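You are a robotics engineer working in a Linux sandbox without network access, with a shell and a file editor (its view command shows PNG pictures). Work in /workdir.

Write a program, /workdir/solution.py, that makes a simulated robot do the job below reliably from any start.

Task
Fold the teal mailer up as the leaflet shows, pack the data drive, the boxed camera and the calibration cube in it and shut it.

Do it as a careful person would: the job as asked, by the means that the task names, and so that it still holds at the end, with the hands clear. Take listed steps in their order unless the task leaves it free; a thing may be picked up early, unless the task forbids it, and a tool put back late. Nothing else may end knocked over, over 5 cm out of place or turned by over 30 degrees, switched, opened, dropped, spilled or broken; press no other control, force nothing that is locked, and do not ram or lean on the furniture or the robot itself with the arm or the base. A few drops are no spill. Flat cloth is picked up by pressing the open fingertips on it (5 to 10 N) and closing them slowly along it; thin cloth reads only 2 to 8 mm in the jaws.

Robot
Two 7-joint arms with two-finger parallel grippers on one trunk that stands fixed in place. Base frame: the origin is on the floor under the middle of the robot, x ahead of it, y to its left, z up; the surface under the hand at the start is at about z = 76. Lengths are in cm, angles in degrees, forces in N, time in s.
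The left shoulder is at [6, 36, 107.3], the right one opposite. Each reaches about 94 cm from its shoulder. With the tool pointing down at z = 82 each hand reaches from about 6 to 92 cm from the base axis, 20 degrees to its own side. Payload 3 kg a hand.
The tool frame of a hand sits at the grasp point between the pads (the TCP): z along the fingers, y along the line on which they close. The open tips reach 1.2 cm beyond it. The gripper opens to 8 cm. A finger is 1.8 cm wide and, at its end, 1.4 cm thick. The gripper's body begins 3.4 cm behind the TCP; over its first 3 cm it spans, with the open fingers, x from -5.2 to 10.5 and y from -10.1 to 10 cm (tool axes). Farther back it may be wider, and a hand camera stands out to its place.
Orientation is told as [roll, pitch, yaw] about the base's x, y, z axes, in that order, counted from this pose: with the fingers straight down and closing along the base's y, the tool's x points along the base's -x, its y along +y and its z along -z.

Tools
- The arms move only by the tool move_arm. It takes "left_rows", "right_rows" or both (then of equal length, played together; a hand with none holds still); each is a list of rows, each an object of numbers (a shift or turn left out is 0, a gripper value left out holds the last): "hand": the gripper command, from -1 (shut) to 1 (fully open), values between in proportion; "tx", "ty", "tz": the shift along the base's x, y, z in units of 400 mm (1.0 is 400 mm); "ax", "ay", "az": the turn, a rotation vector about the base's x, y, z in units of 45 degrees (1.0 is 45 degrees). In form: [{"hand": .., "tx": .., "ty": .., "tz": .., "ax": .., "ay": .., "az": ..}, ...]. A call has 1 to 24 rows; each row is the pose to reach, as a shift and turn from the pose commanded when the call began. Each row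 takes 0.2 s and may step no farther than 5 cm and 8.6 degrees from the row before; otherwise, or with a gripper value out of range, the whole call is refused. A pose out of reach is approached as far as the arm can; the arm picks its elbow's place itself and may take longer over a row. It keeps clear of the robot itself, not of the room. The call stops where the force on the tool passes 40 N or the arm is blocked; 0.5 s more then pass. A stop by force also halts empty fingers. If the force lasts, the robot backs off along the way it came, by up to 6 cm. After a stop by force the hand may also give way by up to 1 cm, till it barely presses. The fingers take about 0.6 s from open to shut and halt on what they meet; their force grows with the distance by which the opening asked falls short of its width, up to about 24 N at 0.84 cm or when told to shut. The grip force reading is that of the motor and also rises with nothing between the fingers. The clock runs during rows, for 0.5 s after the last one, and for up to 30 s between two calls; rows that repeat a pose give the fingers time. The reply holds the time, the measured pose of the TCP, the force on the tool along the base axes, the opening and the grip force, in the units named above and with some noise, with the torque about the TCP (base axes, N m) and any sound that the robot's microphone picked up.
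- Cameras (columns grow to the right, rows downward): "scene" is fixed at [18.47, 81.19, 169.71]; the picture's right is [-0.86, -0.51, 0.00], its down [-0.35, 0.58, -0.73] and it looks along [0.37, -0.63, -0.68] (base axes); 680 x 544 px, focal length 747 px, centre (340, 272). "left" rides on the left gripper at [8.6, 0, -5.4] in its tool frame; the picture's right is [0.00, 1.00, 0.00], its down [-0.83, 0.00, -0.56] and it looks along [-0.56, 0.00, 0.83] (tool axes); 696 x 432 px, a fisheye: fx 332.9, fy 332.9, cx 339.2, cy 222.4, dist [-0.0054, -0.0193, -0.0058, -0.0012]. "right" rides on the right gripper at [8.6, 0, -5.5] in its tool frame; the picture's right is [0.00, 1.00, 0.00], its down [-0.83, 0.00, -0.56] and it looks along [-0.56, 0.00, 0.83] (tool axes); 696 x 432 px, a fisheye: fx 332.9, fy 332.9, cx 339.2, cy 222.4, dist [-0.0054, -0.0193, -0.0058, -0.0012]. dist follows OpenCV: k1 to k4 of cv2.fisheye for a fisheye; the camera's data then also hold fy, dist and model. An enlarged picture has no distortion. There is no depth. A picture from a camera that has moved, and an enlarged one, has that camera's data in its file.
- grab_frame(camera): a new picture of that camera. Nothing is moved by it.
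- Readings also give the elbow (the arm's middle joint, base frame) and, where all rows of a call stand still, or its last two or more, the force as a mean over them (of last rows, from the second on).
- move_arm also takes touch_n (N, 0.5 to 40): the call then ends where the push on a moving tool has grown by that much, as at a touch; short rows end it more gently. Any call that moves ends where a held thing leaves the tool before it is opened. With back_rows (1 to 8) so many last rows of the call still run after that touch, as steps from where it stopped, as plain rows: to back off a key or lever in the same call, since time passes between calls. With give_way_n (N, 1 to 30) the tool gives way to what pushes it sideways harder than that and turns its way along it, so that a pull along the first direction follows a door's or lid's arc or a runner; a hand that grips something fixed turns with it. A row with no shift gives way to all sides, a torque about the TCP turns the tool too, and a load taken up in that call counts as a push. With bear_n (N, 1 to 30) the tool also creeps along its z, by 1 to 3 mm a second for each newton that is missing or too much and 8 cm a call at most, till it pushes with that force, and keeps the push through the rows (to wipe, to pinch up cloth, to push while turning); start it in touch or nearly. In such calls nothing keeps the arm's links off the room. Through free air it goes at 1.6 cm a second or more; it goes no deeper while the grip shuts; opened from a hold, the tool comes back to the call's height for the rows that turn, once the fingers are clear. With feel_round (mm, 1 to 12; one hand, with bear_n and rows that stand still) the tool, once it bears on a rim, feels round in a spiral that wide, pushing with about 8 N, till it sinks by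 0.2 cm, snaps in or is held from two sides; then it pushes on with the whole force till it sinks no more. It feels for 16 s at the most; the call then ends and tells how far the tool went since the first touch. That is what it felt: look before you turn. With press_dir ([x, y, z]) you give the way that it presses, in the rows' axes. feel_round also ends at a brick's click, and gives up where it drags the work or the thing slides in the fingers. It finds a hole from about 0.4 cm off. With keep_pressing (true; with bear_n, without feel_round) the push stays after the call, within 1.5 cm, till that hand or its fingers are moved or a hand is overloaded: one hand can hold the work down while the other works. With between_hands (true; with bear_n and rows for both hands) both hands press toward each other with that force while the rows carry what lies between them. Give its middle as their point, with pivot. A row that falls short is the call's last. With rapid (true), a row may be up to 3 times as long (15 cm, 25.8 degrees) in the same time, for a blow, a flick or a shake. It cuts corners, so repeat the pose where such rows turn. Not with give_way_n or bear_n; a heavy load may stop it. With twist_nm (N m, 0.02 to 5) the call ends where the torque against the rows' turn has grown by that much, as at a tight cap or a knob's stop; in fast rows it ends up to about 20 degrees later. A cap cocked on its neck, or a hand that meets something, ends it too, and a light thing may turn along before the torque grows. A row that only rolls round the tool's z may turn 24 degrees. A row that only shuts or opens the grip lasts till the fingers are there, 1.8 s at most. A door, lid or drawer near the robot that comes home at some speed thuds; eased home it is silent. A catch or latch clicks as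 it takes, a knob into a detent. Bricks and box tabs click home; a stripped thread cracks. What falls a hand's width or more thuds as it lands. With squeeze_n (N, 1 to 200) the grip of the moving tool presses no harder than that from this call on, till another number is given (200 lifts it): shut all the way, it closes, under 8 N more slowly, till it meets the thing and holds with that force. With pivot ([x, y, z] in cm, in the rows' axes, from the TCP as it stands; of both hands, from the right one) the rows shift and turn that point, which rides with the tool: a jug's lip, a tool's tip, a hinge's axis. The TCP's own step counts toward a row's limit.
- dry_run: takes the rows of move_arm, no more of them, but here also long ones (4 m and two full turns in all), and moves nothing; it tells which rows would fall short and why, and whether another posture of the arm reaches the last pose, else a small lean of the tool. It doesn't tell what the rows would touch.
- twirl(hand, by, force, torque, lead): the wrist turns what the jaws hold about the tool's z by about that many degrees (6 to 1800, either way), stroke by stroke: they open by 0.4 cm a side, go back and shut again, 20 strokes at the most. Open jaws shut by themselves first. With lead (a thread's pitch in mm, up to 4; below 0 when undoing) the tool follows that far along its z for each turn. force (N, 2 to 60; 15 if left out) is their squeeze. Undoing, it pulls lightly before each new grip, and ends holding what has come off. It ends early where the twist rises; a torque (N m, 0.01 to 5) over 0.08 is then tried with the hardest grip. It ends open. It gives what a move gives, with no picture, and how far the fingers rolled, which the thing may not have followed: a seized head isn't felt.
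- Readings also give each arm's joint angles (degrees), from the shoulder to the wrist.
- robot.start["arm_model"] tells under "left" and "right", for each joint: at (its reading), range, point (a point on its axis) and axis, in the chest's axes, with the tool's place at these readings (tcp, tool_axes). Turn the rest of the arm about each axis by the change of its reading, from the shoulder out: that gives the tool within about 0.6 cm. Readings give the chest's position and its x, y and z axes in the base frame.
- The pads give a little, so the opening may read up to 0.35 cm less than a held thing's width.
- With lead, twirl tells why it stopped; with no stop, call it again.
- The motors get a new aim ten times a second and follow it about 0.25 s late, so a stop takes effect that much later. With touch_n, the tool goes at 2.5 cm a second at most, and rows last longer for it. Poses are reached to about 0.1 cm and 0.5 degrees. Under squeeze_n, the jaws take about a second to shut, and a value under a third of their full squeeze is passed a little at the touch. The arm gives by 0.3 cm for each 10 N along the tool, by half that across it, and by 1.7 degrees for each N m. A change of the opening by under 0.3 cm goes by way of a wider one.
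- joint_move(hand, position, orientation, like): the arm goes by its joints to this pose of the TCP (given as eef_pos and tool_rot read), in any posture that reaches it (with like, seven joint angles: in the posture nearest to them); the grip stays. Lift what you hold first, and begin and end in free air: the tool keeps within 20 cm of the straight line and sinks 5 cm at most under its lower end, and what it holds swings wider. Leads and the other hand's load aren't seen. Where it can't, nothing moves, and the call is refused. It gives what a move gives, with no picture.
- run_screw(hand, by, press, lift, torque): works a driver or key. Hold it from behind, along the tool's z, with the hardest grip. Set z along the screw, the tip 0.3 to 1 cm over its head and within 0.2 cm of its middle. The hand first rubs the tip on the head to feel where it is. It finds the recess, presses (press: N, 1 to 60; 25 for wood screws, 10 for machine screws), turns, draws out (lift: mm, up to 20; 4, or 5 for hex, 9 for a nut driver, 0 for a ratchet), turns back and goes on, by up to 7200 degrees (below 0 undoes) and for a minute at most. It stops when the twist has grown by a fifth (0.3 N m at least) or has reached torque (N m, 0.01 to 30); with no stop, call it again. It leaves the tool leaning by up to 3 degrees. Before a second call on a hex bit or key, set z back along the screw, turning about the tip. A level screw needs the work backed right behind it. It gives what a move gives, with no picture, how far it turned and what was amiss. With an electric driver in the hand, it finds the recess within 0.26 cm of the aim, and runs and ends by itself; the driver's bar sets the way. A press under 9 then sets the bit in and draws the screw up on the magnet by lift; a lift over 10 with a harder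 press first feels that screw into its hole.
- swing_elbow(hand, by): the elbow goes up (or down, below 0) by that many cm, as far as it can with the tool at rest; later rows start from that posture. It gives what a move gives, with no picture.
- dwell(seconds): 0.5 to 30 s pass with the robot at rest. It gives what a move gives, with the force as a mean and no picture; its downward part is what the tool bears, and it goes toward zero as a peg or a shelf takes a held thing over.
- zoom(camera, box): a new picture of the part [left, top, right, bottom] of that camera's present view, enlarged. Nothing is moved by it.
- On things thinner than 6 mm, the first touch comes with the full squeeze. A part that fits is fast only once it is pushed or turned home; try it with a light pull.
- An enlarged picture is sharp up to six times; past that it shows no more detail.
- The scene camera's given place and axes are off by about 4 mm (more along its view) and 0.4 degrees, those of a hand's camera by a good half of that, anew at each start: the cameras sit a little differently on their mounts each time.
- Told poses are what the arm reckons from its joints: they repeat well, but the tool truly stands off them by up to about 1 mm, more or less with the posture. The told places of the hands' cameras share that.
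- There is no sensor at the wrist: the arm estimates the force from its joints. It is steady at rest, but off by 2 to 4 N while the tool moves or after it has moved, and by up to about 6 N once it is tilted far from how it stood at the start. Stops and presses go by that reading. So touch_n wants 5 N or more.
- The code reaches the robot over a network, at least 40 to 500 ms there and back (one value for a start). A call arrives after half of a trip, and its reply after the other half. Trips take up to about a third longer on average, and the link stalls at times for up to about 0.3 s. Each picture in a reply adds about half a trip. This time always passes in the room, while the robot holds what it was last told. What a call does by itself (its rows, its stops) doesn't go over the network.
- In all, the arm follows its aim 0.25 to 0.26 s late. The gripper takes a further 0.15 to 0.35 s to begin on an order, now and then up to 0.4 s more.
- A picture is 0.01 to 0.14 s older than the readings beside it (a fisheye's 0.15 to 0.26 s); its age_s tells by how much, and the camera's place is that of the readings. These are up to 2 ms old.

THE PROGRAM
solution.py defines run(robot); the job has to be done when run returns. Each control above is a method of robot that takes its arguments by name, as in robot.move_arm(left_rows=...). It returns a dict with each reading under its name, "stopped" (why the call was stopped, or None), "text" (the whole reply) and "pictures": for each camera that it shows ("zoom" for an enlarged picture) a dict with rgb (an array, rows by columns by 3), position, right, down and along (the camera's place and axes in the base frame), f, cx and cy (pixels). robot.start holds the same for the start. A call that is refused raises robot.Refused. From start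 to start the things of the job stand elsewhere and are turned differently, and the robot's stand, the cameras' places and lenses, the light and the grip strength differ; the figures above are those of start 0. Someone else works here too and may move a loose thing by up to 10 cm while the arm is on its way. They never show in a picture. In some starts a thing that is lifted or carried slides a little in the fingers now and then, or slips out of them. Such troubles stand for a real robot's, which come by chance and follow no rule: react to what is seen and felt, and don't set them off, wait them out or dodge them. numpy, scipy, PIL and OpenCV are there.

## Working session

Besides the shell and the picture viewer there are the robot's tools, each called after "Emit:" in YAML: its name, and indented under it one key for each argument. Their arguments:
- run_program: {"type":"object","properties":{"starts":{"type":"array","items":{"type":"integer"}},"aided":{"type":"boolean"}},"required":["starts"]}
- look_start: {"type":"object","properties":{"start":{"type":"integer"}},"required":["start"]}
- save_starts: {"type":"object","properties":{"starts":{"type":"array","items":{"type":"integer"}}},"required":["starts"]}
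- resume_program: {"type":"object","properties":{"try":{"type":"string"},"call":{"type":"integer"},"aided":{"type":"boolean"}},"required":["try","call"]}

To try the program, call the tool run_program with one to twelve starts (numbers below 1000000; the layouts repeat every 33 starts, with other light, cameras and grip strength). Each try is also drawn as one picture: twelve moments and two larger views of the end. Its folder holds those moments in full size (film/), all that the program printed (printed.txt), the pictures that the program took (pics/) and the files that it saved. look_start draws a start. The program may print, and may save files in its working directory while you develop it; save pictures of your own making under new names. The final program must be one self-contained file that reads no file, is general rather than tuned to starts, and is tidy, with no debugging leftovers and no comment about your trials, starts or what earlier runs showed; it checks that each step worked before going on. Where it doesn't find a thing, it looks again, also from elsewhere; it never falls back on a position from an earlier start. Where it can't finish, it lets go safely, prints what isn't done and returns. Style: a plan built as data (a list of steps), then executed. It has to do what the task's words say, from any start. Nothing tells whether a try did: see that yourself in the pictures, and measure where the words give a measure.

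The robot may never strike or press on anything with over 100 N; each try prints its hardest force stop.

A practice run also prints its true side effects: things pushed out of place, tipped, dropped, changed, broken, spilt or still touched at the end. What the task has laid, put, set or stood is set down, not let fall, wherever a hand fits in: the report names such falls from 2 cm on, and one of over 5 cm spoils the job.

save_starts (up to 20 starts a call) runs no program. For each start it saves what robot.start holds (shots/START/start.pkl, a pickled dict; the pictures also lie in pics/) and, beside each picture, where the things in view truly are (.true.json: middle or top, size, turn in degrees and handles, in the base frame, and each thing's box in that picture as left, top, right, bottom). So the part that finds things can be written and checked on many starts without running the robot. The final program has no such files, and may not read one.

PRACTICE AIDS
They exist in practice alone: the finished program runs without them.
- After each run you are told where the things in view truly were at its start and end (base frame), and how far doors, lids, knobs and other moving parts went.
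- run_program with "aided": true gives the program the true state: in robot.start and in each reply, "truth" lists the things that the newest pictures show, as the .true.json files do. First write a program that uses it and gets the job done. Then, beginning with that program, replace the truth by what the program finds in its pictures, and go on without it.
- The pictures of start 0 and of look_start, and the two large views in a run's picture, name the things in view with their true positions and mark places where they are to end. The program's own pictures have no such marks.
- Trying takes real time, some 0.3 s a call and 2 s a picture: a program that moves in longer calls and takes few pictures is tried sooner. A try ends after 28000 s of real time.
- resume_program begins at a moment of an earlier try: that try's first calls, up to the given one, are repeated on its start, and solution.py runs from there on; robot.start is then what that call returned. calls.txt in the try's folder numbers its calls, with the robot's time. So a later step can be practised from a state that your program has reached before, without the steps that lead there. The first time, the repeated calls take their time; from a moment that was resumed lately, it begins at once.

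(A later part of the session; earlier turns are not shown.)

```bash
cd /workdir/dev; cat p0_geo.py p1_arm.py
```

```text
import math
import re
from collections import namedtuple

import cv2
import numpy as np
from scipy import ndimage, optimize
from scipy.spatial.transform import Rotation

LEFT, RIGHT = 1, -1
NAME = {LEFT: "left", RIGHT: "right"}
TABLE = 76.0


class Trouble(Exception):
    """A step has not done what it should."""


def require(condition, complaint):
    if not condition:
        raise Trouble(complaint)


# ---------------------------------------------------------------- geometry

def vec(*x):
    return np.array(x, float)


def sin(deg):
    return math.sin(math.radians(deg))


def cos(deg):
    return math.cos(math.radians(deg))


def shift(*xyz):
    pose = np.eye(4)
    pose[:3, 3] = xyz
    return pose


def turn(axis, deg, about=(0, 0, 0)):
    pose = np.eye(4)
    pose[:3, :3] = Rotation.from_rotvec(np.multiply(axis, deg), degrees=True).as_matrix()
    pose[:3, 3] = about - pose[:3, :3] @ about
    return pose


def rx(deg):
    return turn((1, 0, 0), deg)


def ry(deg):
    return turn((0, 1, 0), deg)


def rz(deg):
    return turn((0, 0, 1), deg)


def apply(pose, points):
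    return np.asarray(points, float) @ pose[:3, :3].T + pose[:3, 3]


def inv(pose):
    return np.linalg.inv(pose)


def rotvec(a, b):
    """The turn that takes pose a to pose b, in degrees about the base's axes."""
    return Rotation.from_matrix(b[:3, :3] @ a[:3, :3].T).as_rotvec(degrees=True)


def heading(pose):
    return math.degrees(math.atan2(pose[1, 0], pose[0, 0]))


def wrap(deg, period=360):
    return (deg + period / 2) % period - period / 2


def sweep(first, last, step):
    """Values from first (left out) to last, no farther apart than step."""
    return np.linspace(first, last, max(1, math.ceil(abs(last - first) / step)) + 1)[1:]


# ---------------------------------------------------------------- the mailer
# Mailer axes: origin on the table under the middle of the base, u towards the
# lid, v to the left, w up.  Outlines are those of the flat blank, in cm.

CARD = 0.3
HINGE_U, HINGE_V = 5.65, 9.33        # creases round the base
WALL = 5.78                          # height of a wall above its crease
EAR_V, WING_V = 8.99, 8.16           # creases of the ears and the wings
LID_U, TUCK_U = 11.46, 22.4          # creases of the lid and the tuck
TOP_V, INNER_V, END_V = 15.13, 15.8, 21.4


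def mirrored(half):
    return half + [(u, -v) for u, v in reversed(half)]


def make_panels():
    """name -> (parent, a point on the crease, the crease's axis, outline)"""
    notch = [(-11.43 + 1.05 * cos(a), 1.05 * sin(a)) for a in (15, 50, 90)]
    panels = {
        "base": (None, (0, 0), (0, 0, 0), mirrored([(-HINGE_U, HINGE_V), (HINGE_U, HINGE_V)])),
        "front": ("base", (-HINGE_U, 0), (0, 1, 0), mirrored(notch + [(-11.43, EAR_V), (-HINGE_U, EAR_V)])),
        "back": ("base", (HINGE_U, 0), (0, -1, 0), mirrored([(HINGE_U, EAR_V), (LID_U, EAR_V)])),
        "lid": ("back", (LID_U, 0), (0, -1, 0), mirrored([(LID_U, WING_V), (TUCK_U, WING_V)])),
        "tuck": ("lid", (TUCK_U, 0), (0, -1, 0),
                 mirrored([(TUCK_U, 7.7), (25.5, 7.7), (26.5, 7.43), (27.23, 6.7), (27.5, 5.7)])),
    }
    ear = [(11.2, EAR_V), (11.05, 11.7), (9.6, 14.2), (6.3, 14.2), (5.95, 13.8), (5.95, EAR_V)]
    wing = [(21.6, WING_V), (20.0, 13.07), (16.4, 13.07), (14.2, 11.8), (12.7, 10.2), (11.8, 8.6), (11.8, WING_V)]
    for s in (LEFT, RIGHT):
        for name, parent, v, outline in (
                ("front ear", "front", EAR_V, [(-u, v) for u, v in ear]),
                ("back ear", "back", EAR_V, ear),
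                ("wing", "lid", WING_V, wing),
                ("outer", "base", HINGE_V, [(-5.77, HINGE_V), (-5.77, TOP_V), (5.77, TOP_V), (5.77, HINGE_V)]),
                ("top", ("outer", s), TOP_V, [(-5.4, TOP_V), (-5.4, INNER_V), (5.4, INNER_V), (5.4, TOP_V)]),
                ("inner", ("top", s), INNER_V, [(-5.4, INNER_V), (-5.07, END_V), (5.07, END_V), (5.4, INNER_V)])):
            panels[name, s] = (parent, (0, s * v), (s, 0, 0), [(a, s * b) for a, b in outline])
    return panels


PANELS = make_panels()


def unfold(angles):
    """For each panel, the pose that carries it from the flat blank to its place at these crease angles."""
    poses = {}
    for name, (parent, point, axis, _) in PANELS.items():
        own = turn(axis, angles.get(name, 0.0), vec(*point, CARD / 2))
        poses[name] = own if parent is None else poses[parent] @ own
    return poses


# ---------------------------------------------------------------- the hands

DOWN = np.diag([-1.0, 1.0, -1.0, 1.0])
TIP = 1.2            # from the grasp point to the fingertips
FINGER = 1.4         # a finger's thickness
HALF_PAD = 0.88      # half of a finger's width
OPEN = 8.0
LENS = (8.6, 0, -5.4)


def along_u(side, lean=0.0, tilt=0.0):
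    """Jaws closing along u, camera outward; lean is outward, tilt is towards the lid."""
    return ry(tilt) @ rx(-side * lean) @ rz(-90 * side) @ DOWN


def along_v(side, lean=0.0, tilt=0.0, yaw=0.0):
    """Jaws closing along v, camera towards the robot unless turned by yaw."""
    return ry(tilt) @ rx(-side * lean) @ rz(yaw) @ DOWN


def put(attitude, point, own=(0, 0, TIP)):
    """The tool pose with this attitude that brings the tool's own point to the given point."""
    return shift(*point) @ attitude @ shift(*-vec(*own))



class Linkage:
    """The joints of one arm, to foresee the postures that a path takes it through."""

    SEEDS = [(*upper, wrist) for wrist in (-130, -20, 80) for upper in (
        (45, 25, -25, 120, 35, 40), (20, 20, 0, 120, 0, 45), (-5, 30, 30, 120, -20, 45),
        (-25, 45, 55, 120, -45, 45), (-40, 70, 75, 115, -70, 60))]

    def __init__(self, model, chest):
        self.chest = vec(*chest)
        self.axes = np.array([a / np.linalg.norm(a) for a in np.array(model["axis"])])
        self.points, self.at = np.array(model["point"]), np.array(model["at"])
        self.low, self.high = np.array(model["range"]).T
        self.tool = shift(*model["tcp"])
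        self.tool[:3, :3] = np.transpose(model["tool_axes"])
        self.shoulder = self.chest + self.points[0]
        self.span = sum(np.linalg.norm(self.points[b] - self.points[a]) for a, b in ((0, 3), (3, 4)))
        self.wrist = apply(inv(self.tool), self.points[4])

    def spare(self, pose):
        """How much farther the arm could stretch with the tool in this pose."""
        x, y, z = (self.shoulder - pose[:3, 3]) @ pose[:3, :3]
        return self.span - math.hypot(math.hypot(x, y) - math.hypot(*self.wrist[:2]), z - self.wrist[2])

    def forward(self, joints):
        """The tool's pose, a point on each joint and each joint's axis."""
        pose, points, axes = shift(*self.chest), [], []
        for axis, point, angle in zip(self.axes, self.points, np.radians(joints - self.at)):
            points.append(pose[:3, :3] @ point + pose[:3, 3])
            axes.append(pose[:3, :3] @ axis)
            pose[:3, :3] = pose[:3, :3] @ cv2.Rodrigues(axis * angle)[0]
            pose[:3, 3] = points[-1] - pose[:3, :3] @ point
        return pose @ self.tool, np.array(points), np.array(axes)

    def follow(self, joints, goal, rounds=2):
        """The joints after the least motion that takes the tool to a goal near by."""
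        for _ in range(rounds):
            pose, points, axes = self.forward(joints)
            rates = np.vstack([np.cross(axes, pose[:3, 3] - points).T / 100, axes.T])
            miss = np.r_[(goal - pose)[:3, 3] / 100, cv2.Rodrigues(goal[:3, :3] @ pose[:3, :3].T)[0].ravel()]
            change = np.degrees(rates.T @ np.linalg.solve(rates @ rates.T + 1e-4 * np.eye(6), miss))
            joints = np.clip(joints + change * min(1, 20 / (abs(change).max() + 1e-9)), self.low, self.high)
        return joints

    def balls(self, joints):
        """Centres and radii of balls that fill the arm from the elbow on."""
        pose, points, _ = self.forward(joints)
        chain = [points[3], points[4], apply(pose, (0, 0, -22)), apply(pose, (0, 0, -13))]
        centres = np.vstack([np.linspace(a, b, n, endpoint=False) for a, b, n in zip(chain, chain[1:], (8, 2, 2))]
                            + [apply(pose, [(0, 0, -13), (0, -8, -7), (0, 0, -7), (0, 8, -7), (9, 0, -6)])])
        return centres, np.r_[[7.0] * 8, 6.0, 6.0, 5.5, 5.0, 4.5, 2.5, 2.5, 2.5, 2.0]

    def strain(self, joints, goal, other):
        """How near a posture is to each of the arm's limits: 0 is easy, 1 is at the limit."""
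        pose, points, _ = self.forward(joints)
        centres, radii = self.balls(joints)
        apart = np.linalg.norm(centres[:, None] - other[0], axis=2) - radii[:, None] - other[1]
        return np.maximum(0, vec(
            np.linalg.norm((goal - pose)[:3, 3]) * 4,
            1 - min((joints - self.low).min(), (self.high - joints).min()) / 20,
            1 - joints[5] / 25,
            1 - apart[:13].min() / 12,
            1 - (np.hypot(*points[3][:2]) - 20) / 15,
            1 - (centres[:12, 2] - radii[:12] - TABLE).min() / 6))

    def best_start(self, path, other, now):
        """The posture at the path's first pose from which the arm follows the path most easily."""
        trials = []
        for seed in [now] + self.SEEDS:
            start = self.follow(vec(*seed), path[0], 16)
            if any(abs(start - known).max() < 8 for _, known in trials):
                continue
            joints, worst = start, 0
            for pose in path:
                joints = self.follow(joints, pose)
                worst = np.maximum(worst, self.strain(joints, pose, other))
                if worst.max() > 3:
                    break
            trials.append(((worst ** 2).sum() + 0.001 * abs(start - now).max(), start))
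        return min(trials, key=lambda trial: trial[0])


class Arms:
    """Both arms: turns poses into rows and keeps track of what was last commanded."""

    def __init__(self, robot):
        self.robot = robot
        self.reading, self.clicks = robot.start, 0
        self.aim = {side: self.pose(side) for side in NAME}
        self.gap = {side: min(OPEN, self.width(side)) for side in NAME}
        self.links = {side: Linkage(robot.start["arm_model"][name], robot.start["chest position"])
                      for side, name in NAME.items()}

    def pose(self, side):
        roll, pitch, yaw = self.reading[NAME[side] + "_tool_rot"]
        return shift(*self.reading[NAME[side] + "_eef_pos"]) @ rz(yaw) @ ry(pitch) @ rx(roll) @ DOWN

    def force(self, side):
        return vec(*self.reading[NAME[side] + "_contact_force"])

    def joints(self, side):
        return vec(*self.reading[NAME[side] + "_joint angles"])

    def width(self, side):
        return self.reading[NAME[side] + "_grip_width"]

    def note(self, reply):
        self.reading = reply
        self.clicks += sum(line.count("click") for line in reply["text"].splitlines() if line.startswith("heard"))
        return reply

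    @staticmethod
    def track(pose, gap, stops, step, swing):
        """Rows (pose, opening) through the stops; a stop is a pose or a pair of pose and opening."""
        rows = []
        for stop in stops:
            goal, goal_gap = stop if isinstance(stop, tuple) else (stop, gap)
            move, spin = goal[:3, 3] - pose[:3, 3], rotvec(pose, goal)
            count = max(1, math.ceil(max(np.linalg.norm(move) / step, np.linalg.norm(spin) / swing) - 1e-6))
            for k in np.arange(1, count + 1) / count:
                rows.append((shift(*(k * move)) @ turn(spin, k, pose[:3, 3]) @ pose, goal_gap))
            pose, gap = goal, goal_gap
        return rows

    def play(self, paths, step=4.0, swing=8.0, patience=10, **options):
        """Moves the hands through their stops; tells whether they got to the end unstopped."""
        tracks = {side: self.track(self.aim[side], self.gap[side], stops, step, swing) for side, stops in paths.items()}
        length = max(map(len, tracks.values()))
        for rows in tracks.values():
            rows += rows[-1:] * (length - len(rows))
        for first in range(0, length, 24):
            call = {}
            for side, rows in tracks.items():
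                start, call[NAME[side] + "_rows"] = self.aim[side], []
                for pose, gap in rows[first:first + 24]:
                    values = (*(pose[:3, 3] - start[:3, 3]) / 40, *rotvec(start, pose) / 45, gap / 4 - 1)
                    call[NAME[side] + "_rows"].append(
                        dict(zip(("tx", "ty", "tz", "ax", "ay", "az", "hand"), map(float, values))))
                    self.aim[side], self.gap[side] = pose, gap
            reply = self.note(self.robot.move_arm(**call, **options))
            short = any(np.linalg.norm((self.pose(side) - self.aim[side])[:3, 3])
                        > 0.8 + 0.04 * np.linalg.norm(self.force(side)) for side in paths)
            if reply["stopped"] or short or "bear_n" in options:
                for side in paths:
                    self.aim[side] = self.pose(side)
                done = self.rows_done(reply)
                if done is not None and first + done < length and patience:
                    rest = {side: rows[first + done:] for side, rows in tracks.items()}
                    return self.play(rest, step, swing, patience - 1, **options)
                if reply["stopped"] or "bear_n" not in options:
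                    return False
        return True

    def rows_done(self, reply):
        """If a call has ended early for a harmless reason: after how many of its rows the path goes on."""
        sprung = re.search(r"row (\d+) \((\w+) hand\): the held thing left", reply["stopped"] or "")
        if sprung and self.gap[LEFT if sprung[2] == "left" else RIGHT] > 0:
            return int(sprung[1]) - 1       # card that was only being pushed has snapped off the fingers
        short = re.findall(r"row (\d+): [^;]*; short by ([\d.]+) cm", reply["text"])
        if short and not reply["stopped"] and float(short[-1][1]) < 4:
            return int(short[-1][0])        # the arm could only come near to a pose on the way
        return None

    def move(self, side, *stops, **options):
        self.move_both({side: stops}, **options)

    def move_both(self, paths, **options):
        if not self.play(paths, **options):
            reasons = [line for line in self.reading["text"].splitlines() if "reach" in line]
            raise Trouble(self.reading["stopped"] or " ".join(reasons) or "an arm did not get where it was sent")

    def touch(self, side, goal, force=6.0, step=0.3):
        """Goes towards the goal till the hand meets something; tells whether it did."""
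        self.play({side: [goal]}, step=step, touch_n=force)
        return bool(self.reading["stopped"])

    def bear(self, side, force, **options):
        """Presses down and keeps doing so."""
        self.play({side: [self.aim[side]] * 3}, bear_n=force, keep_pressing=True, press_dir=[0, 0, -1], **options)

    def jaws(self, side, gap, **options):
        self.move(side, (self.aim[side], gap), **options)
        return self.width(side)

    def prepare(self, side, stops, beside=()):
        """Takes, in free air, the posture that suits the stops to come and leaves the other hand room for its own."""
        start, link, now = self.aim[side], self.links[-side], self.joints(-side)
        path = [start] + [pose for pose, _ in self.track(start, 0, stops, 6, 12)]
        centres, radii = zip(link.balls(now), *[link.balls(link.follow(now, pose, 16)) for pose in beside])
        _, joints = self.links[side].best_start(path, (np.vstack(centres), np.hstack(radii)), self.joints(side))
        angles = Rotation.from_matrix((start @ inv(DOWN))[:3, :3]).as_euler("xyz", degrees=True)
        if abs(joints - self.joints(side)).max() > 10:
            self.note(self.robot.joint_move(hand=NAME[side], position=start[:3, 3].tolist(),
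                                            orientation=angles.tolist(), like=joints.tolist()))
            self.aim[side] = self.pose(side)
            require(not self.reading["stopped"], self.reading["stopped"])

    def wait(self, seconds):
        self.note(self.robot.dwell(seconds=seconds))

    def rise(self, side, height):
        """Takes the hand straight up from wherever it has come to rest."""
        self.aim[side] = self.pose(side)
        self.play({side: [shift(0, 0, 2) @ self.aim[side]]}, step=1)
        self.aim[side] = self.pose(side)
        self.move(side, shift(0, 0, height - 2) @ self.aim[side])

    def balls(self):
        """Centres and radii of balls that cover both arms with their fingers."""
        centres, radii = [], []
        for side, link in self.links.items():
            half = self.width(side) / 2
            fingers = [(0, way * (half + y), z) for way in (-1, 1) for y, z in ((0.7, 0.4), (1.1, -1.2), (2, -2.8))]
            arm = link.balls(self.joints(side))
            centres += [arm[0], apply(self.pose(side), fingers + [(0, y, -6) for y in (-4, 4)])]
            radii += [arm[1], [1.4] * 6 + [2.6] * 2]
        return np.vstack(centres), np.concatenate(radii)
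```

```bash
cd /workdir/dev; cat p2_see.py p3_eyes.py
```

```text
# ---------------------------------------------------------------- pictures

class Solid:
    """A prism with points along its edges; its sides show bare card except at the given creases."""

    def __init__(self, outline, low, high, creases=None):
        corners = np.array(outline, float)
        hull = cv2.convexHull(corners.astype(np.float32))[:, 0].astype(float)
        planes, bare = [(0, 0, 1, high), (0, 0, -1, -low)], [False, False]
        for a, b in zip(hull, np.roll(hull, -1, 0)):
            normal = vec(b[1] - a[1], a[0] - b[0]) / np.linalg.norm(b - a)
            planes.append((*normal, 0, normal @ a))
            bare.append(creases is not None and all(abs(normal @ (a - point)) > 0.01 for point in creases))
        self.planes = np.array(planes + planes[:1] * (12 - len(planes)), float)
        self.bare = np.array(bare + [False] * (12 - len(bare)))
        points, ways = [], []
        for a, b in zip(corners, np.roll(corners, -1, 0)):
            count = round(np.linalg.norm(b - a) / 0.6)
            for k in (np.arange(count) + 0.5) / max(count, 1):
                points += [(*(a + k * (b - a)), z) for z in (low, high)]
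                ways += [(*(b - a), 0)] * 2
        self.points, self.ways = np.array(points), np.array(ways)
        self.corners = np.array([(*corner, z) for corner in corners for z in (low, high)])
        middle = hull.mean(0)
        self.inside = np.array([(*(middle + 0.8 * (point[:2] - middle)), high) for point in points[::8]])


def creases_of(name):
    return [vec(*point) for child, (parent, point, _, _) in PANELS.items() if parent and name in (child, parent)]


SLABS = {name: Solid(panel[3], 0, CARD, creases_of(name)) for name, panel in PANELS.items()}


def mailer_parts(frame, bend):
    return {name: (frame @ pose, SLABS[name]) for name, pose in unfold(bend).items()}


def cast(parts, eye, rays):
    """For each ray: how far it runs, the part that it hits (-1 for none) and whether it hits bare card."""
    planes = np.array([solid.planes for _, solid in parts])
    poses = np.array([pose for pose, _ in parts])
    normals = planes[..., :3] @ poses[:, :3, :3].transpose(0, 2, 1)
    room = planes[..., 3] + (normals * (poses[:, None, :3, 3] - eye)).sum(-1)
    rate = (rays @ normals.reshape(-1, 3).T).reshape(len(rays), *room.shape) + 1e-12
    run = room / rate
    entries = np.where(rate < 0, run, -np.inf)
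    entry = entries.max(-1)
    entry[(entry > np.where(rate > 0, run, np.inf).min(-1)) | (entry < 0)] = np.inf
    index, part = np.arange(len(rays)), entry.argmin(1)
    depth = entry[index, part]
    bare = np.array([solid.bare for _, solid in parts])[part, entries[index, part].argmax(-1)]
    return depth, np.where(np.isfinite(depth), part, -1), bare


def unit(vectors):
    return vectors / (np.linalg.norm(vectors, axis=-1, keepdims=True) + 1e-12)


def ramp(x, low, high):
    return np.clip((x - low) / (high - low), 0, 1)


class View:
    """One picture, its camera, and the parts of the robot that may be in it."""

    def __init__(self, picture, balls, side=None):
        self.side, self.picture = side, picture
        self.told = shift(*picture["position"])
        self.told[:3, :3] = Rotation.from_matrix(
            np.transpose([picture[axis] for axis in ("right", "down", "along")])).as_matrix()
        self.pose = self.told
        outside = np.linalg.norm(balls[0] - self.told[:3, 3], axis=1) > balls[1] + 1
        self.balls = balls[0][outside], balls[1][outside]
        self.rgb = cv2.GaussianBlur(picture["rgb"].astype(np.float32), (0, 0), 0.7)
        red, green, blue = np.log(self.rgb + 4).transpose(2, 0, 1)
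        self.cool, self.blue = green - red, blue - green
        self.teal = ramp(self.cool, 0.2, 0.4) * ramp(-self.blue, -0.28, -0.16)
        self.wood = ramp(-self.cool, 0.1, 0.2) * ramp(self.cool, -0.58, -0.5) * ramp(-self.blue, 0.3, 0.45)
        self.mailer = self.teal - self.wood
        self.signal = self.rgb[..., 1] - self.rgb[..., 0]

    def project(self, points):
        x, y, z = np.moveaxis((points - self.pose[:3, 3]) @ self.pose[:3, :3], -1, 0)
        radius, camera = np.hypot(x, y) + 1e-9, self.picture
        angle = np.arctan2(radius, z)
        if camera.get("model") == "fisheye":
            out = angle * np.polyval([*camera["dist"][::-1], 1], angle ** 2)
        else:
            out = np.tan(angle)
        out = np.where(angle < 1.02, out, 99) / radius
        return camera["cx"] + camera["f"] * out * x, camera["cy"] + camera.get("fy", camera["f"]) * out * y

    def read(self, layer, points, beyond=0.0):
        """The values of a layer of the picture where these points appear."""
        column, row = self.project(points)
        return ndimage.map_coordinates(layer, [row - HALF_PIXEL, column - HALF_PIXEL], order=1, cval=beyond)

    def patch(self, layer, points):
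        """The same for a grid of points."""
        column, row = np.float32(self.project(points)) - HALF_PIXEL
        return cv2.remap(layer, column, row, cv2.INTER_LINEAR, borderMode=cv2.BORDER_REPLICATE)

    def whiteness(self, point, cell):
        """A layer that shows print, about as coarse at this point as cells of this size are."""
        grain = 0.4 * cell * self.picture["f"] / np.linalg.norm(point - self.pose[:3, 3])
        return cv2.GaussianBlur(np.log(self.rgb.min(2) + 20), (0, 0), grain)

    def silhouette(self, parts):
        """The pixels that these parts cover."""
        mask = np.zeros(self.cool.shape, np.uint8)
        for pose, solid in parts.values():
            column, row = self.project(apply(pose, solid.points))
            for face in np.stack([column - HALF_PIXEL, row - HALF_PIXEL], -1).reshape(-1, 2, 2).transpose(1, 0, 2):
                cv2.fillPoly(mask, [(face * 8).astype(np.int32)], 1, shift=3)
        return mask

    def shows(self, points):
        """Which points are in the picture and not behind the robot."""
        column, row = self.project(points)
        rays, to_balls = points - self.pose[:3, 3], self.balls[0] - self.pose[:3, 3]
        along = unit(rays) @ to_balls.T
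        behind = (along > 0) & (along < np.linalg.norm(rays, axis=-1)[..., None]) \
            & ((to_balls ** 2).sum(1) - along ** 2 < self.balls[1] ** 2)
        rows, columns = self.cool.shape
        return ~behind.any(-1) & (abs(column - columns / 2) < columns / 2 - 4) & (abs(row - rows / 2) < rows / 2 - 4)


HALF_PIXEL = 0.5


class Outline:
    """The points at which a model's coloured faces should end in a view, and where they are seen to end."""

    def __init__(self, view, parts, names, signal, colour, reach):
        self.view, eye, listed = view, view.pose[:3, 3], list(parts.values())
        self.names = list(names)
        owner = np.concatenate([[list(parts).index(name)] * len(parts[name][1].points) for name in names])
        points = self.place(parts)
        ways = np.vstack([parts[name][1].ways @ parts[name][0][:3, :3].T for name in names])
        rays, far = unit(points - eye), np.linalg.norm(points - eye, axis=1)
        across = unit(np.cross(rays, ways))
        pixel = 1 / view.picture["f"]
        depth, part, bare = (x.reshape(2, -1) for x in cast(
            listed, eye, np.vstack([rays + across * k * pixel for k in (-0.5, 0.5)])))
        own, void = (part == owner) & ~bare, (part < 0) | bare
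        keep = (own & void[::-1]).any(0) & (depth > far - 1).all(0) & view.shows(points)
        self.keep, self.owner = keep, owner[keep]
        self.across = (across * np.where(own[0], 1, -1)[:, None])[keep]
        steps = np.arange(-reach - 2, reach + 2.1, 0.5)
        lines = points[keep, None] + (self.across * far[keep, None] * pixel)[:, None] * steps[:, None]
        values, tint, hue = view.read(signal, lines, np.nan), view.read(colour, lines), view.read(view.cool, lines)
        fall = np.nan_to_num(values[:, :-2] - values[:, 2:])
        worth = np.minimum(fall[:, 3:-3], 25) + 0.05 * fall[:, 3:-3]
        worth *= (fall[:, 3:-3] >= np.maximum(fall[:, 2:-4], fall[:, 4:-2])) * ramp(tint[:, :-8], 0.2, 0.7)
        worth *= ramp(hue[:, :-8] - np.minimum(hue[:, 6:-2], hue[:, 8:]), 0.05, 0.2)
        index = np.arange(len(worth))
        best = (worth * np.exp(-(steps[4:-4] / reach) ** 2)).argmax(1)
        before, peak, after = (fall[index, best + k] for k in (2, 3, 4))
        self.offset = steps[4 + best] + 0.25 * (after - before) / np.maximum(2 * peak - before - after, 1e-3)
        self.found = worth[index, best] > 3.5
        self.pixel = pixel
        self.inner = self.across @ view.pose[:3, :3]

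    def place(self, parts):
        return np.vstack([apply(parts[name][0], parts[name][1].points) for name in self.names])

    def misses(self, parts, pose):
        """How far, in pixels, each point of the model in this state is off the edge that was found for it."""
        rays = unit((self.place(parts)[self.keep] - pose[:3, 3]) @ pose[:3, :3])
        return ((rays * self.inner).sum(1) / self.pixel - self.offset)[self.found]

    def support(self, within=1.5):
        return self.found & (abs(self.offset) < within)


CREASES = [name for name in PANELS if name != "base"]
ANYWHERE = (57, 14, 0), (9, 11, 17)        # the middle and the steps to each side of a search of the whole table
TRAY_FLOOR = TABLE + 0.38
CELL = 0.25
ON_TABLE = (0.15, 0, 0, 0, 0, 0), (0, 0.15, 0, 0, 0, 0), (0, 0, 0, 0, 0, 2)      # ways for an item to move
IN_JAWS = (0.15, 0, 0, 0, 0, 0), (0, 0, 0.15, 0, 0, 0), (0, 0, 0, 0, 2, 0)


def cells(counts, cell, height):
    """The middles of so many cells, round about the origin."""
    middles = (np.indices(counts).transpose(1, 2, 0) - (np.array(counts) - 1) / 2) * cell
    return np.dstack([middles, np.full(counts, height)])


def drawn(drawing):
    """Shades from a drawing with one letter to a cell, darkest to lightest."""
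    return np.transpose([[".:-=+*#".index(letter) for letter in row] for row in drawing.split()][::-1])


class Print:
    """What is printed on a top face, in shades on a grid of cells."""

    def __init__(self, shades, cell, height):
        self.cell, self.height, self.points = cell, height, cells(shades.shape, cell, height)
        waves = [[unit(np.cos(np.pi * k * (np.arange(n) + 0.5) / n)) for k in range(1 + int(n * cell / 2.5))]
                 for n in shades.shape]
        self.sheens = np.float32([np.outer(a, b) for a in waves[0] for b in waves[1]])
        shades = shades - np.tensordot(np.tensordot(self.sheens, shades), self.sheens, 1)
        self.shades = np.float32(shades / np.linalg.norm(shades))

    def likeness(self, patch):
        """The correlation with each window of a patch of cells, smooth changes of brightness left aside."""
        def fit(layer, pattern):
            return cv2.matchTemplate(layer, pattern, cv2.TM_CCORR)

        patch = np.float32(patch - patch.mean())
        rest = fit(patch ** 2 + 2e-4, np.ones_like(self.shades)) - sum(fit(patch, sheen) ** 2 for sheen in self.sheens)
        return fit(patch, self.shades) / np.sqrt(np.maximum(rest, 1e-2))

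    def align(self, view, pose, freedoms, counts=None):
        """Moves the thing in the given ways till the print agrees best with the picture; tells how well it does."""
        layer, count = view.whiteness(apply(pose, (0, 0, self.height)), self.cell), len(freedoms)

        def moved(x):
            change = x @ np.array(freedoms)
            return pose @ shift(*change[:3]) @ turn(change[3:], 1, vec(0, 0, self.height))

        def unlike(x):
            return 0.001 * x @ x - self.likeness(view.read(layer, apply(moved(x), self.points))).item()

        start = min(grid([0] * count, [1.5] * count, counts or [0] * count), key=unlike)
        best = optimize.minimize(unlike, start, method="Nelder-Mead", options=dict(
            initial_simplex=start + np.eye(count + 1, count), xatol=0.03, fatol=1e-3))
        return 0.001 * best.x @ best.x - best.fun, moved(best.x)


# depth, behind: where an item is gripped, from the middle of its top; route: its underside's way in the box;
# like: the correlation that its print has with a picture of it at the least.
Item = namedtuple("Item", "name size depth behind route like drawing")
DRIVE = Item("data drive", (8.0, 4.5, 1.8), 1.3, 0.6, ((0.5, -2.9, 1.35),), 0.92, """
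    ............................
    ............................
    ............................
    ...::::::::::::::::::::::...
    ..-**********************-..
    ..=######################=..
    ..=#********************#=..
    ..=#********************#=..
    ..=######################=..
    ..-**********************-..
    ...::::::::::::::::::::::...
    ............................
    ............................
    ............................""")
CAMERA = Item("boxed camera", (10.0, 3.6, 2.6), 1.4, 0.8,
              ((0, 2.4, 0.9), (0, -0.8, 0.9), (0, 3.4, 0.9), (0.4, 3.4, 0.6)), 0.755, """
    ......................................
    ......................................
    .-**=+..........--.:-+:.......:::.....
    .=********=***+###*#+#*:....:-:::-....
    .=#+=##-#*#*#**++*#**#*.....-.....-...
    .-=..++*=-*:**===***=++:...::.....:...
    ...........................:.......:..
    ...........................::.....:...
    ..-:...:-....:.::.::::......-.....-...
    .--+====--.--=======-=......:--:--:...
    .:---=--::.--=-::----=:.......:::.....
    .....:................................
    ......................................""")
CUBE = Item("calibration cube", (2.8, 2.8, 2.8), 1.1, 0.0, ((-1, -0.5, 1.45),), 0.75, """
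    ###########
    #=:------=#
    #::=====::#
    #:=#####=:#
    #:.:###-.:#
    #:..###+-:#
    #:..####=:#
    #:..#+:..:#
    #:..=-...:#
    #=:::::::=#
    ###########""")


def lying(x, y, yaw, z=TABLE):
    return shift(x, y, z) @ rz(yaw)


def carried_by(name):
    """The panel and all panels that hang on it."""
    return [name] + [panel for child in CREASES if PANELS[child][0] == name for panel in carried_by(child)]


def bent_to(bend, name, angle):
    """These creases with one of them changed; a side wall is upright only when it is doubled over."""
    bend = {**bend, name: angle}
    if name[0] == "outer":
        bend["top", name[1]] = np.interp(angle, (30, 45, 80), (0, 42, 86))
        bend["inner", name[1]] = np.interp(angle, (30, 45, 80), (0, 45, 94))
    return bend


def softened(misses, scale):
    """Misses, with those far beyond the scale counting for little."""
    return np.sign(misses) * scale * np.sqrt(np.log1p((misses / scale) ** 2))


def spread(points, places):
    """The points, in base axes, at each of the places (x, y, yaw) on the table."""
    turned = (points[:, 0] + 1j * points[:, 1]) * np.exp(1j * np.radians(places[:, 2:]))
    return np.stack([turned.real + places[:, :1], turned.imag + places[:, 1:2],
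                     np.broadcast_to(points[:, 2] + TABLE, turned.shape)], -1)


def grid(middle, steps, counts):
    axes = [m + step * np.arange(-count, count + 1) for m, step, count in zip(middle, steps, counts)]
    return np.stack(np.meshgrid(*axes, indexing="ij"), -1).reshape(-1, len(axes))


class Eyes:
    """Finds things by fitting their models to the pictures."""

    def __init__(self, robot, arms):
        self.robot, self.arms = robot, arms
        self.mounts = {side: np.zeros(6) for side in NAME}

    @staticmethod
    def mounted(view, mount):
        return view.told @ shift(*mount[:3]) @ turn(mount[3:], 1)

    def grab(self, side=None):
        """A new view from a hand's camera, or from the fixed one."""
        camera = NAME.get(side, "scene")
        view = View(self.robot.grab_frame(camera=camera)["pictures"][camera], self.arms.balls(), side)
        if side:
            view.pose = self.mounted(view, self.mounts[side])
        return view

    @staticmethod
    def outlines(views, parts, names, reach):
        return [Outline(view, parts, names, view.signal, view.teal, reach) for view in views]

    def support(self, views, frame, bend, names=PANELS):
        """The share of the model's outline that lies on edges in the pictures."""
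        found = np.concatenate([o.support() for o in self.outlines(views, mailer_parts(frame, bend), names, 3)])
        return found.sum() / (len(found) + 10)

    @staticmethod
    def search(views, bend, middle, counts):
        """The place, round about the given one, at which the mailer covers the most teal."""
        points = np.vstack([apply(pose, solid.inside) for pose, solid in mailer_parts(np.eye(4), bend).values()])
        for steps in ((3, 3, 10), (1, 1, 3), (0.4, 0.4, 1)):
            places, counts = grid(middle, steps, counts), (3, 3, 4)
            spots = spread(points, places)
            middle = places[sum(view.read(view.mailer, spots).sum(1) for view in views).argmax()]
        return lying(*middle)

    def fit(self, views, frame, bend, creases, names=PANELS, reaches=(8, 4, 2.5)):
        """Refines the mailer's place and these creases till the outline of the named panels lies on the edges."""
        def state(x):
            return frame @ lying(*x[:3], 0), {**bend, **{name: bend[name] + d for name, d in zip(creases, x[3:])}}

        def misses(x):
            parts = mailer_parts(*state(x))
            return np.concatenate([o.misses(parts, o.view.pose) for o in outlines] + [x[:3], x[3:] / 6])

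        x = np.zeros(3 + len(creases))
        for reach in reaches:
            outlines = self.outlines(views, mailer_parts(*state(x)), names, reach)
            x = optimize.least_squares(misses, x, loss="cauchy", f_scale=reach / 4, max_nfev=8).x
        return state(x)

    def merit(self, views, frame, bend, names):
        """How well the mailer in this state covers the teal, and the named panels lie on edges."""
        parts = mailer_parts(frame, bend)
        cover = sum(cv2.sumElems(view.mailer * view.silhouette(parts))[0] for view in views)
        return cover / 25 + sum((o.found * np.exp(-(o.offset / 2.5) ** 2) - 0.4).sum()
                                for o in self.outlines(views, parts, names, 4))

    def scan(self, views, frame, bend, name):
        """Sets one crease to about the expected angle, unless another agrees clearly better with the pictures."""
        def best(angles):
            return max((self.merit(views, frame, bent_to(bend, name, angle), carried_by(name))
                        - min(12, 0.1 * (angle - bend[name]) ** 2), angle) for angle in angles)

        near = np.arange(-3, 3.1)
        return bent_to(bend, name, max(best(bend[name] + near), best(best(np.arange(-16, 125, 4.0))[1] + near))[1])

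    def settle(self, views, frame, bend, creases):
        """The mailer's state, from a fair guess of its place; the listed creases may be at any angle."""
        moved = {panel for name in creases for panel in carried_by(name)}
        frame, _ = self.fit(views, frame, bend, [], [name for name in PANELS if name not in moved], (14, 8, 4))
        loose = list(dict.fromkeys([*creases, "back", "front"]))
        for name in loose:
            bend = self.scan(views, frame, bend, name)
        loose += [name for name in ("lid", ("outer", LEFT), ("outer", RIGHT)) if name not in loose]
        return self.fit(views, frame, bend, loose, reaches=(6, 4, 3, 2.5))

    def measure(self, views, frame, bend, creases):
        """The mailer's place and creases, or None if no state of it agrees with the pictures."""
        states = [self.settle(views, frame, bend, creases)]
        for guess in range(4):
            if self.support(views, *states[-1]) > 0.7:
                break
            start = states[-1] if guess % 2 else (frame, bend)
            if guess != 1:
                start = self.search(views, start[1], (*frame[:2, 3], heading(frame)), (6, 6, 5)), start[1]
            states.append(self.settle(views, *start, creases))
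        best = max(states, key=lambda state: self.merit(views, *state, PANELS))
        return best if self.support(views, *best) > 0.5 else None

    @staticmethod
    def confirms(view, frame, bend):
        """Whether the mailer covers clearly less teal at no place round about than where it is believed to be."""
        def cover(place):
            return cv2.sumElems(view.mailer * view.silhouette(mailer_parts(place, bend)))[0]

        near = max(cover(frame @ shift(*way, 0)) for way in grid((0, 0), (0.5, 0.5), (1, 1)))
        far = max(cover(frame @ shift(*way, 0)) for way in grid((0, 0), (1.6, 1.6), (1, 1)) if way.any())
        return near > max(far, 0)

    def find(self, view, item, near, reach):
        """The pose of the middle of the item's underside, if it is seen within reach of this point."""
        layer, face = view.whiteness(vec(*near, TABLE), CELL), Print(drawn(item.drawing), CELL, item.size[2])
        area, matches = cells(tuple(np.add(face.shades.shape, 2 * round(reach / CELL))), CELL, face.height), []
        for yaw in range(0, 360, 5):
            pose = lying(*near, yaw, TRAY_FLOOR)
            likeness = face.likeness(view.patch(layer, apply(pose, area)))
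            best = np.unravel_index(likeness.argmax(), likeness.shape)
            matches.append((likeness[best], pose @ shift(*(np.multiply(best, CELL) - reach), 0)))
        poses = []
        for _, pose in sorted(matches, key=lambda match: -match[0])[:4]:
            if view.read(view.wood, apply(pose, grid((0, 0, 0), np.add(item.size, 2) / 2, (1, 1, 0)))).mean() > 0.6:
                pose[2, 3] = TABLE
            poses.append(face.align(view, pose, ON_TABLE))
        self.score, pose = max(poses, key=lambda match: match[0])
        return pose if self.score > item.like else None

    def gripped(self, view, item, pose):
        """Whether the item is between the jaws in about this pose."""
        self.score, seen = Print(drawn(item.drawing), CELL, item.size[2]).align(view, pose, ON_TABLE, (3, 3, 0))
        self.off = (seen - pose)[:3, 3]
        return self.score > 0.5 and np.linalg.norm((seen - pose)[:3, 3]) < 1

    @staticmethod
    def learn(view, item, pose):
        """The item's print as this view shows it."""
        points = cells([round((length - 1) / 0.15) for length in item.size[:2]], 0.15, item.size[2])
        layer = view.whiteness(apply(pose, (0, 0, item.size[2])), 0.15)
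        return Print(view.read(layer, apply(pose, points)), 0.15, item.size[2])

    def held(self, view, face, pose):
        """The pose of a thing with this print that may have slid in the jaws."""
        self.score, pose = face.align(view, pose, IN_JAWS, (6, 5, 3))
        return pose if self.score > 0.75 else None

    def calibrate(self, views, frame):
        """Finds how the hands' cameras really sit, from views of the flat blank; tells where that lies."""
        def poses(x):
            return [self.mounted(view, x[3:9] if view.side == LEFT else x[9:]) for view in views]

        def misses(x):
            parts = mailer_parts(frame @ lying(*x[:3], 0), {})
            off = np.concatenate([o.misses(parts, pose) for o, pose in zip(outlines, poses(x))])
            return np.r_[softened(off, reach / 4), x[3:] * np.tile((5, 5, 5, 12, 12, 12), 2)]

        x = np.zeros(15)
        for reach in (10, 5, 3, 2.5):
            for view, pose in zip(views, poses(x)):
                view.pose = pose
            outlines = self.outlines(views, mailer_parts(frame @ lying(*x[:3], 0), {}), PANELS, reach)
            x = optimize.least_squares(misses, x, max_nfev=10).x
        self.mounts = {LEFT: x[3:9], RIGHT: x[9:]}
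        return frame @ lying(*x[:3], 0)


class TableMap:
    """Where the table is and where it is bare, the mailer's own place counting as bare."""

    CELL, CORNER, SHAPE = 0.5, vec(15, -70), (210, 290)

    def __init__(self, views, frame):
        cells = np.dstack([np.indices(self.SHAPE).transpose(1, 2, 0) * self.CELL + self.CORNER,
                           np.full(self.SHAPE, TABLE)])
        wood = np.any([view.read(view.wood, cells) > 0.5 for view in views], 0)
        blank = np.zeros(self.SHAPE, np.uint8)
        for _, _, _, outline in PANELS.values():
            corners = (apply(frame, [(*corner, 0) for corner in outline])[:, :2] - self.CORNER) / self.CELL
            cv2.fillPoly(blank, [corners[:, ::-1].round().astype(np.int32)], 1)
        blank = ndimage.binary_dilation(blank)
        labels, _ = ndimage.label(ndimage.binary_opening(ndimage.binary_closing(wood | blank), iterations=2))
        bare = labels == np.bincount(labels[blank & (labels > 0)]).argmax()
        table = np.zeros(self.SHAPE, np.uint8)
        top = ndimage.binary_opening(bare & wood & ~ndimage.binary_dilation(blank), iterations=2)
        cv2.fillPoly(table, [cv2.convexHull(np.argwhere(top)[:, ::-1].astype(np.int32))], 1)
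        self.inward = ndimage.distance_transform_edt(table) * self.CELL
        self.room = ndimage.distance_transform_edt(bare | (self.inward < 1.6)) * self.CELL

    def read(self, layer, points):
        return ndimage.map_coordinates(layer, np.moveaxis((points[..., :2] - self.CORNER) / self.CELL, -1, 0), order=1)

    def best_place(self, frame, needs):
        """The handiest place that meets these needs and that the mailer can be slid to."""
        now = vec(*frame[:2, 3], heading(frame))
        places = np.vstack([now, grid((53, 16, 0), (1, 1, 4), (14, 18, 5))])
        points, needed = needs.room * (1, 1, 0), needs.room[:, 2]
        cost = (((places - (53, 9, 0)) / (5, 8, 6)) ** 2).sum(1)
        cost += 40 * np.maximum(0, 0.8 - self.read(self.inward, spread(needs.feet, places)).min(1)) ** 2
        cost += 10 * np.maximum(0, needed - self.read(self.room, spread(points, places))).max(1) ** 2
        for side, point, distance in needs.reach:
            out = spread(np.array([point]), places)[:, 0, :2] - (SHOULDER[0], side * SHOULDER[1])
            cost += 4 * np.maximum(0, np.linalg.norm(out, axis=1) - distance) ** 2
        on_way = np.minimum(np.minimum(needed, 1.3), self.read(self.room, spread(points, now[None])))
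        pinch, lack = vec(-HINGE_U, 0, 0)[None], 0
        for k in np.arange(1, 8) / 8:
            between = now + k * (places - now)
            between[:, :2] += (k * spread(pinch, places) + (1 - k) * spread(pinch, now[None])
                               - spread(pinch, between))[:, 0, :2]
            lack = np.maximum(lack, (on_way - self.read(self.room, spread(points, between))).max(1))
        cost += 15 * lack ** 2
        cost[0] -= 1
        return lying(*places[cost.argmin()])


# What a place has to offer: points (u, v, radius) with bare table round them, points that must be on the table,
# and points with the farthest that they may be from a shoulder.
Needs = namedtuple("Needs", "room feet reach")
SHOULDER = 6, 36
WING_ROOM = [(6.4, s * 13.0, 7.0) for s in NAME]
LID_ROOM = [(u, s * v, room) for u, v, room in ((25.5, 3, 4.0), (25, 6, 2.0)) for s in NAME]
FLAT_ROOM = [(u, v, 1.8) for name in PANELS if name not in carried_by("lid")
             for u, v, _ in (*SLABS[name].corners[::2], *SLABS[name].points[::10])]
BLANK = Needs(np.array(FLAT_ROOM + LID_ROOM + WING_ROOM), np.array([(u, v, 0) for u in (-5.8, 5.8) for v in (-20, 20)]),
              [(LEFT, (22.2, 3, 0), 78.0)])
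BOX = Needs(np.array([(u, v, 7.0) for u in (-3, 0, 5.7) for v in (-9.5, 9.5)] + WING_ROOM),
            np.array([(u, v, 0) for u in (-5.0, 5.8) for v in (-9.5, 9.5)]), [(RIGHT, (0, 3.4, 0), 79.0)])
```

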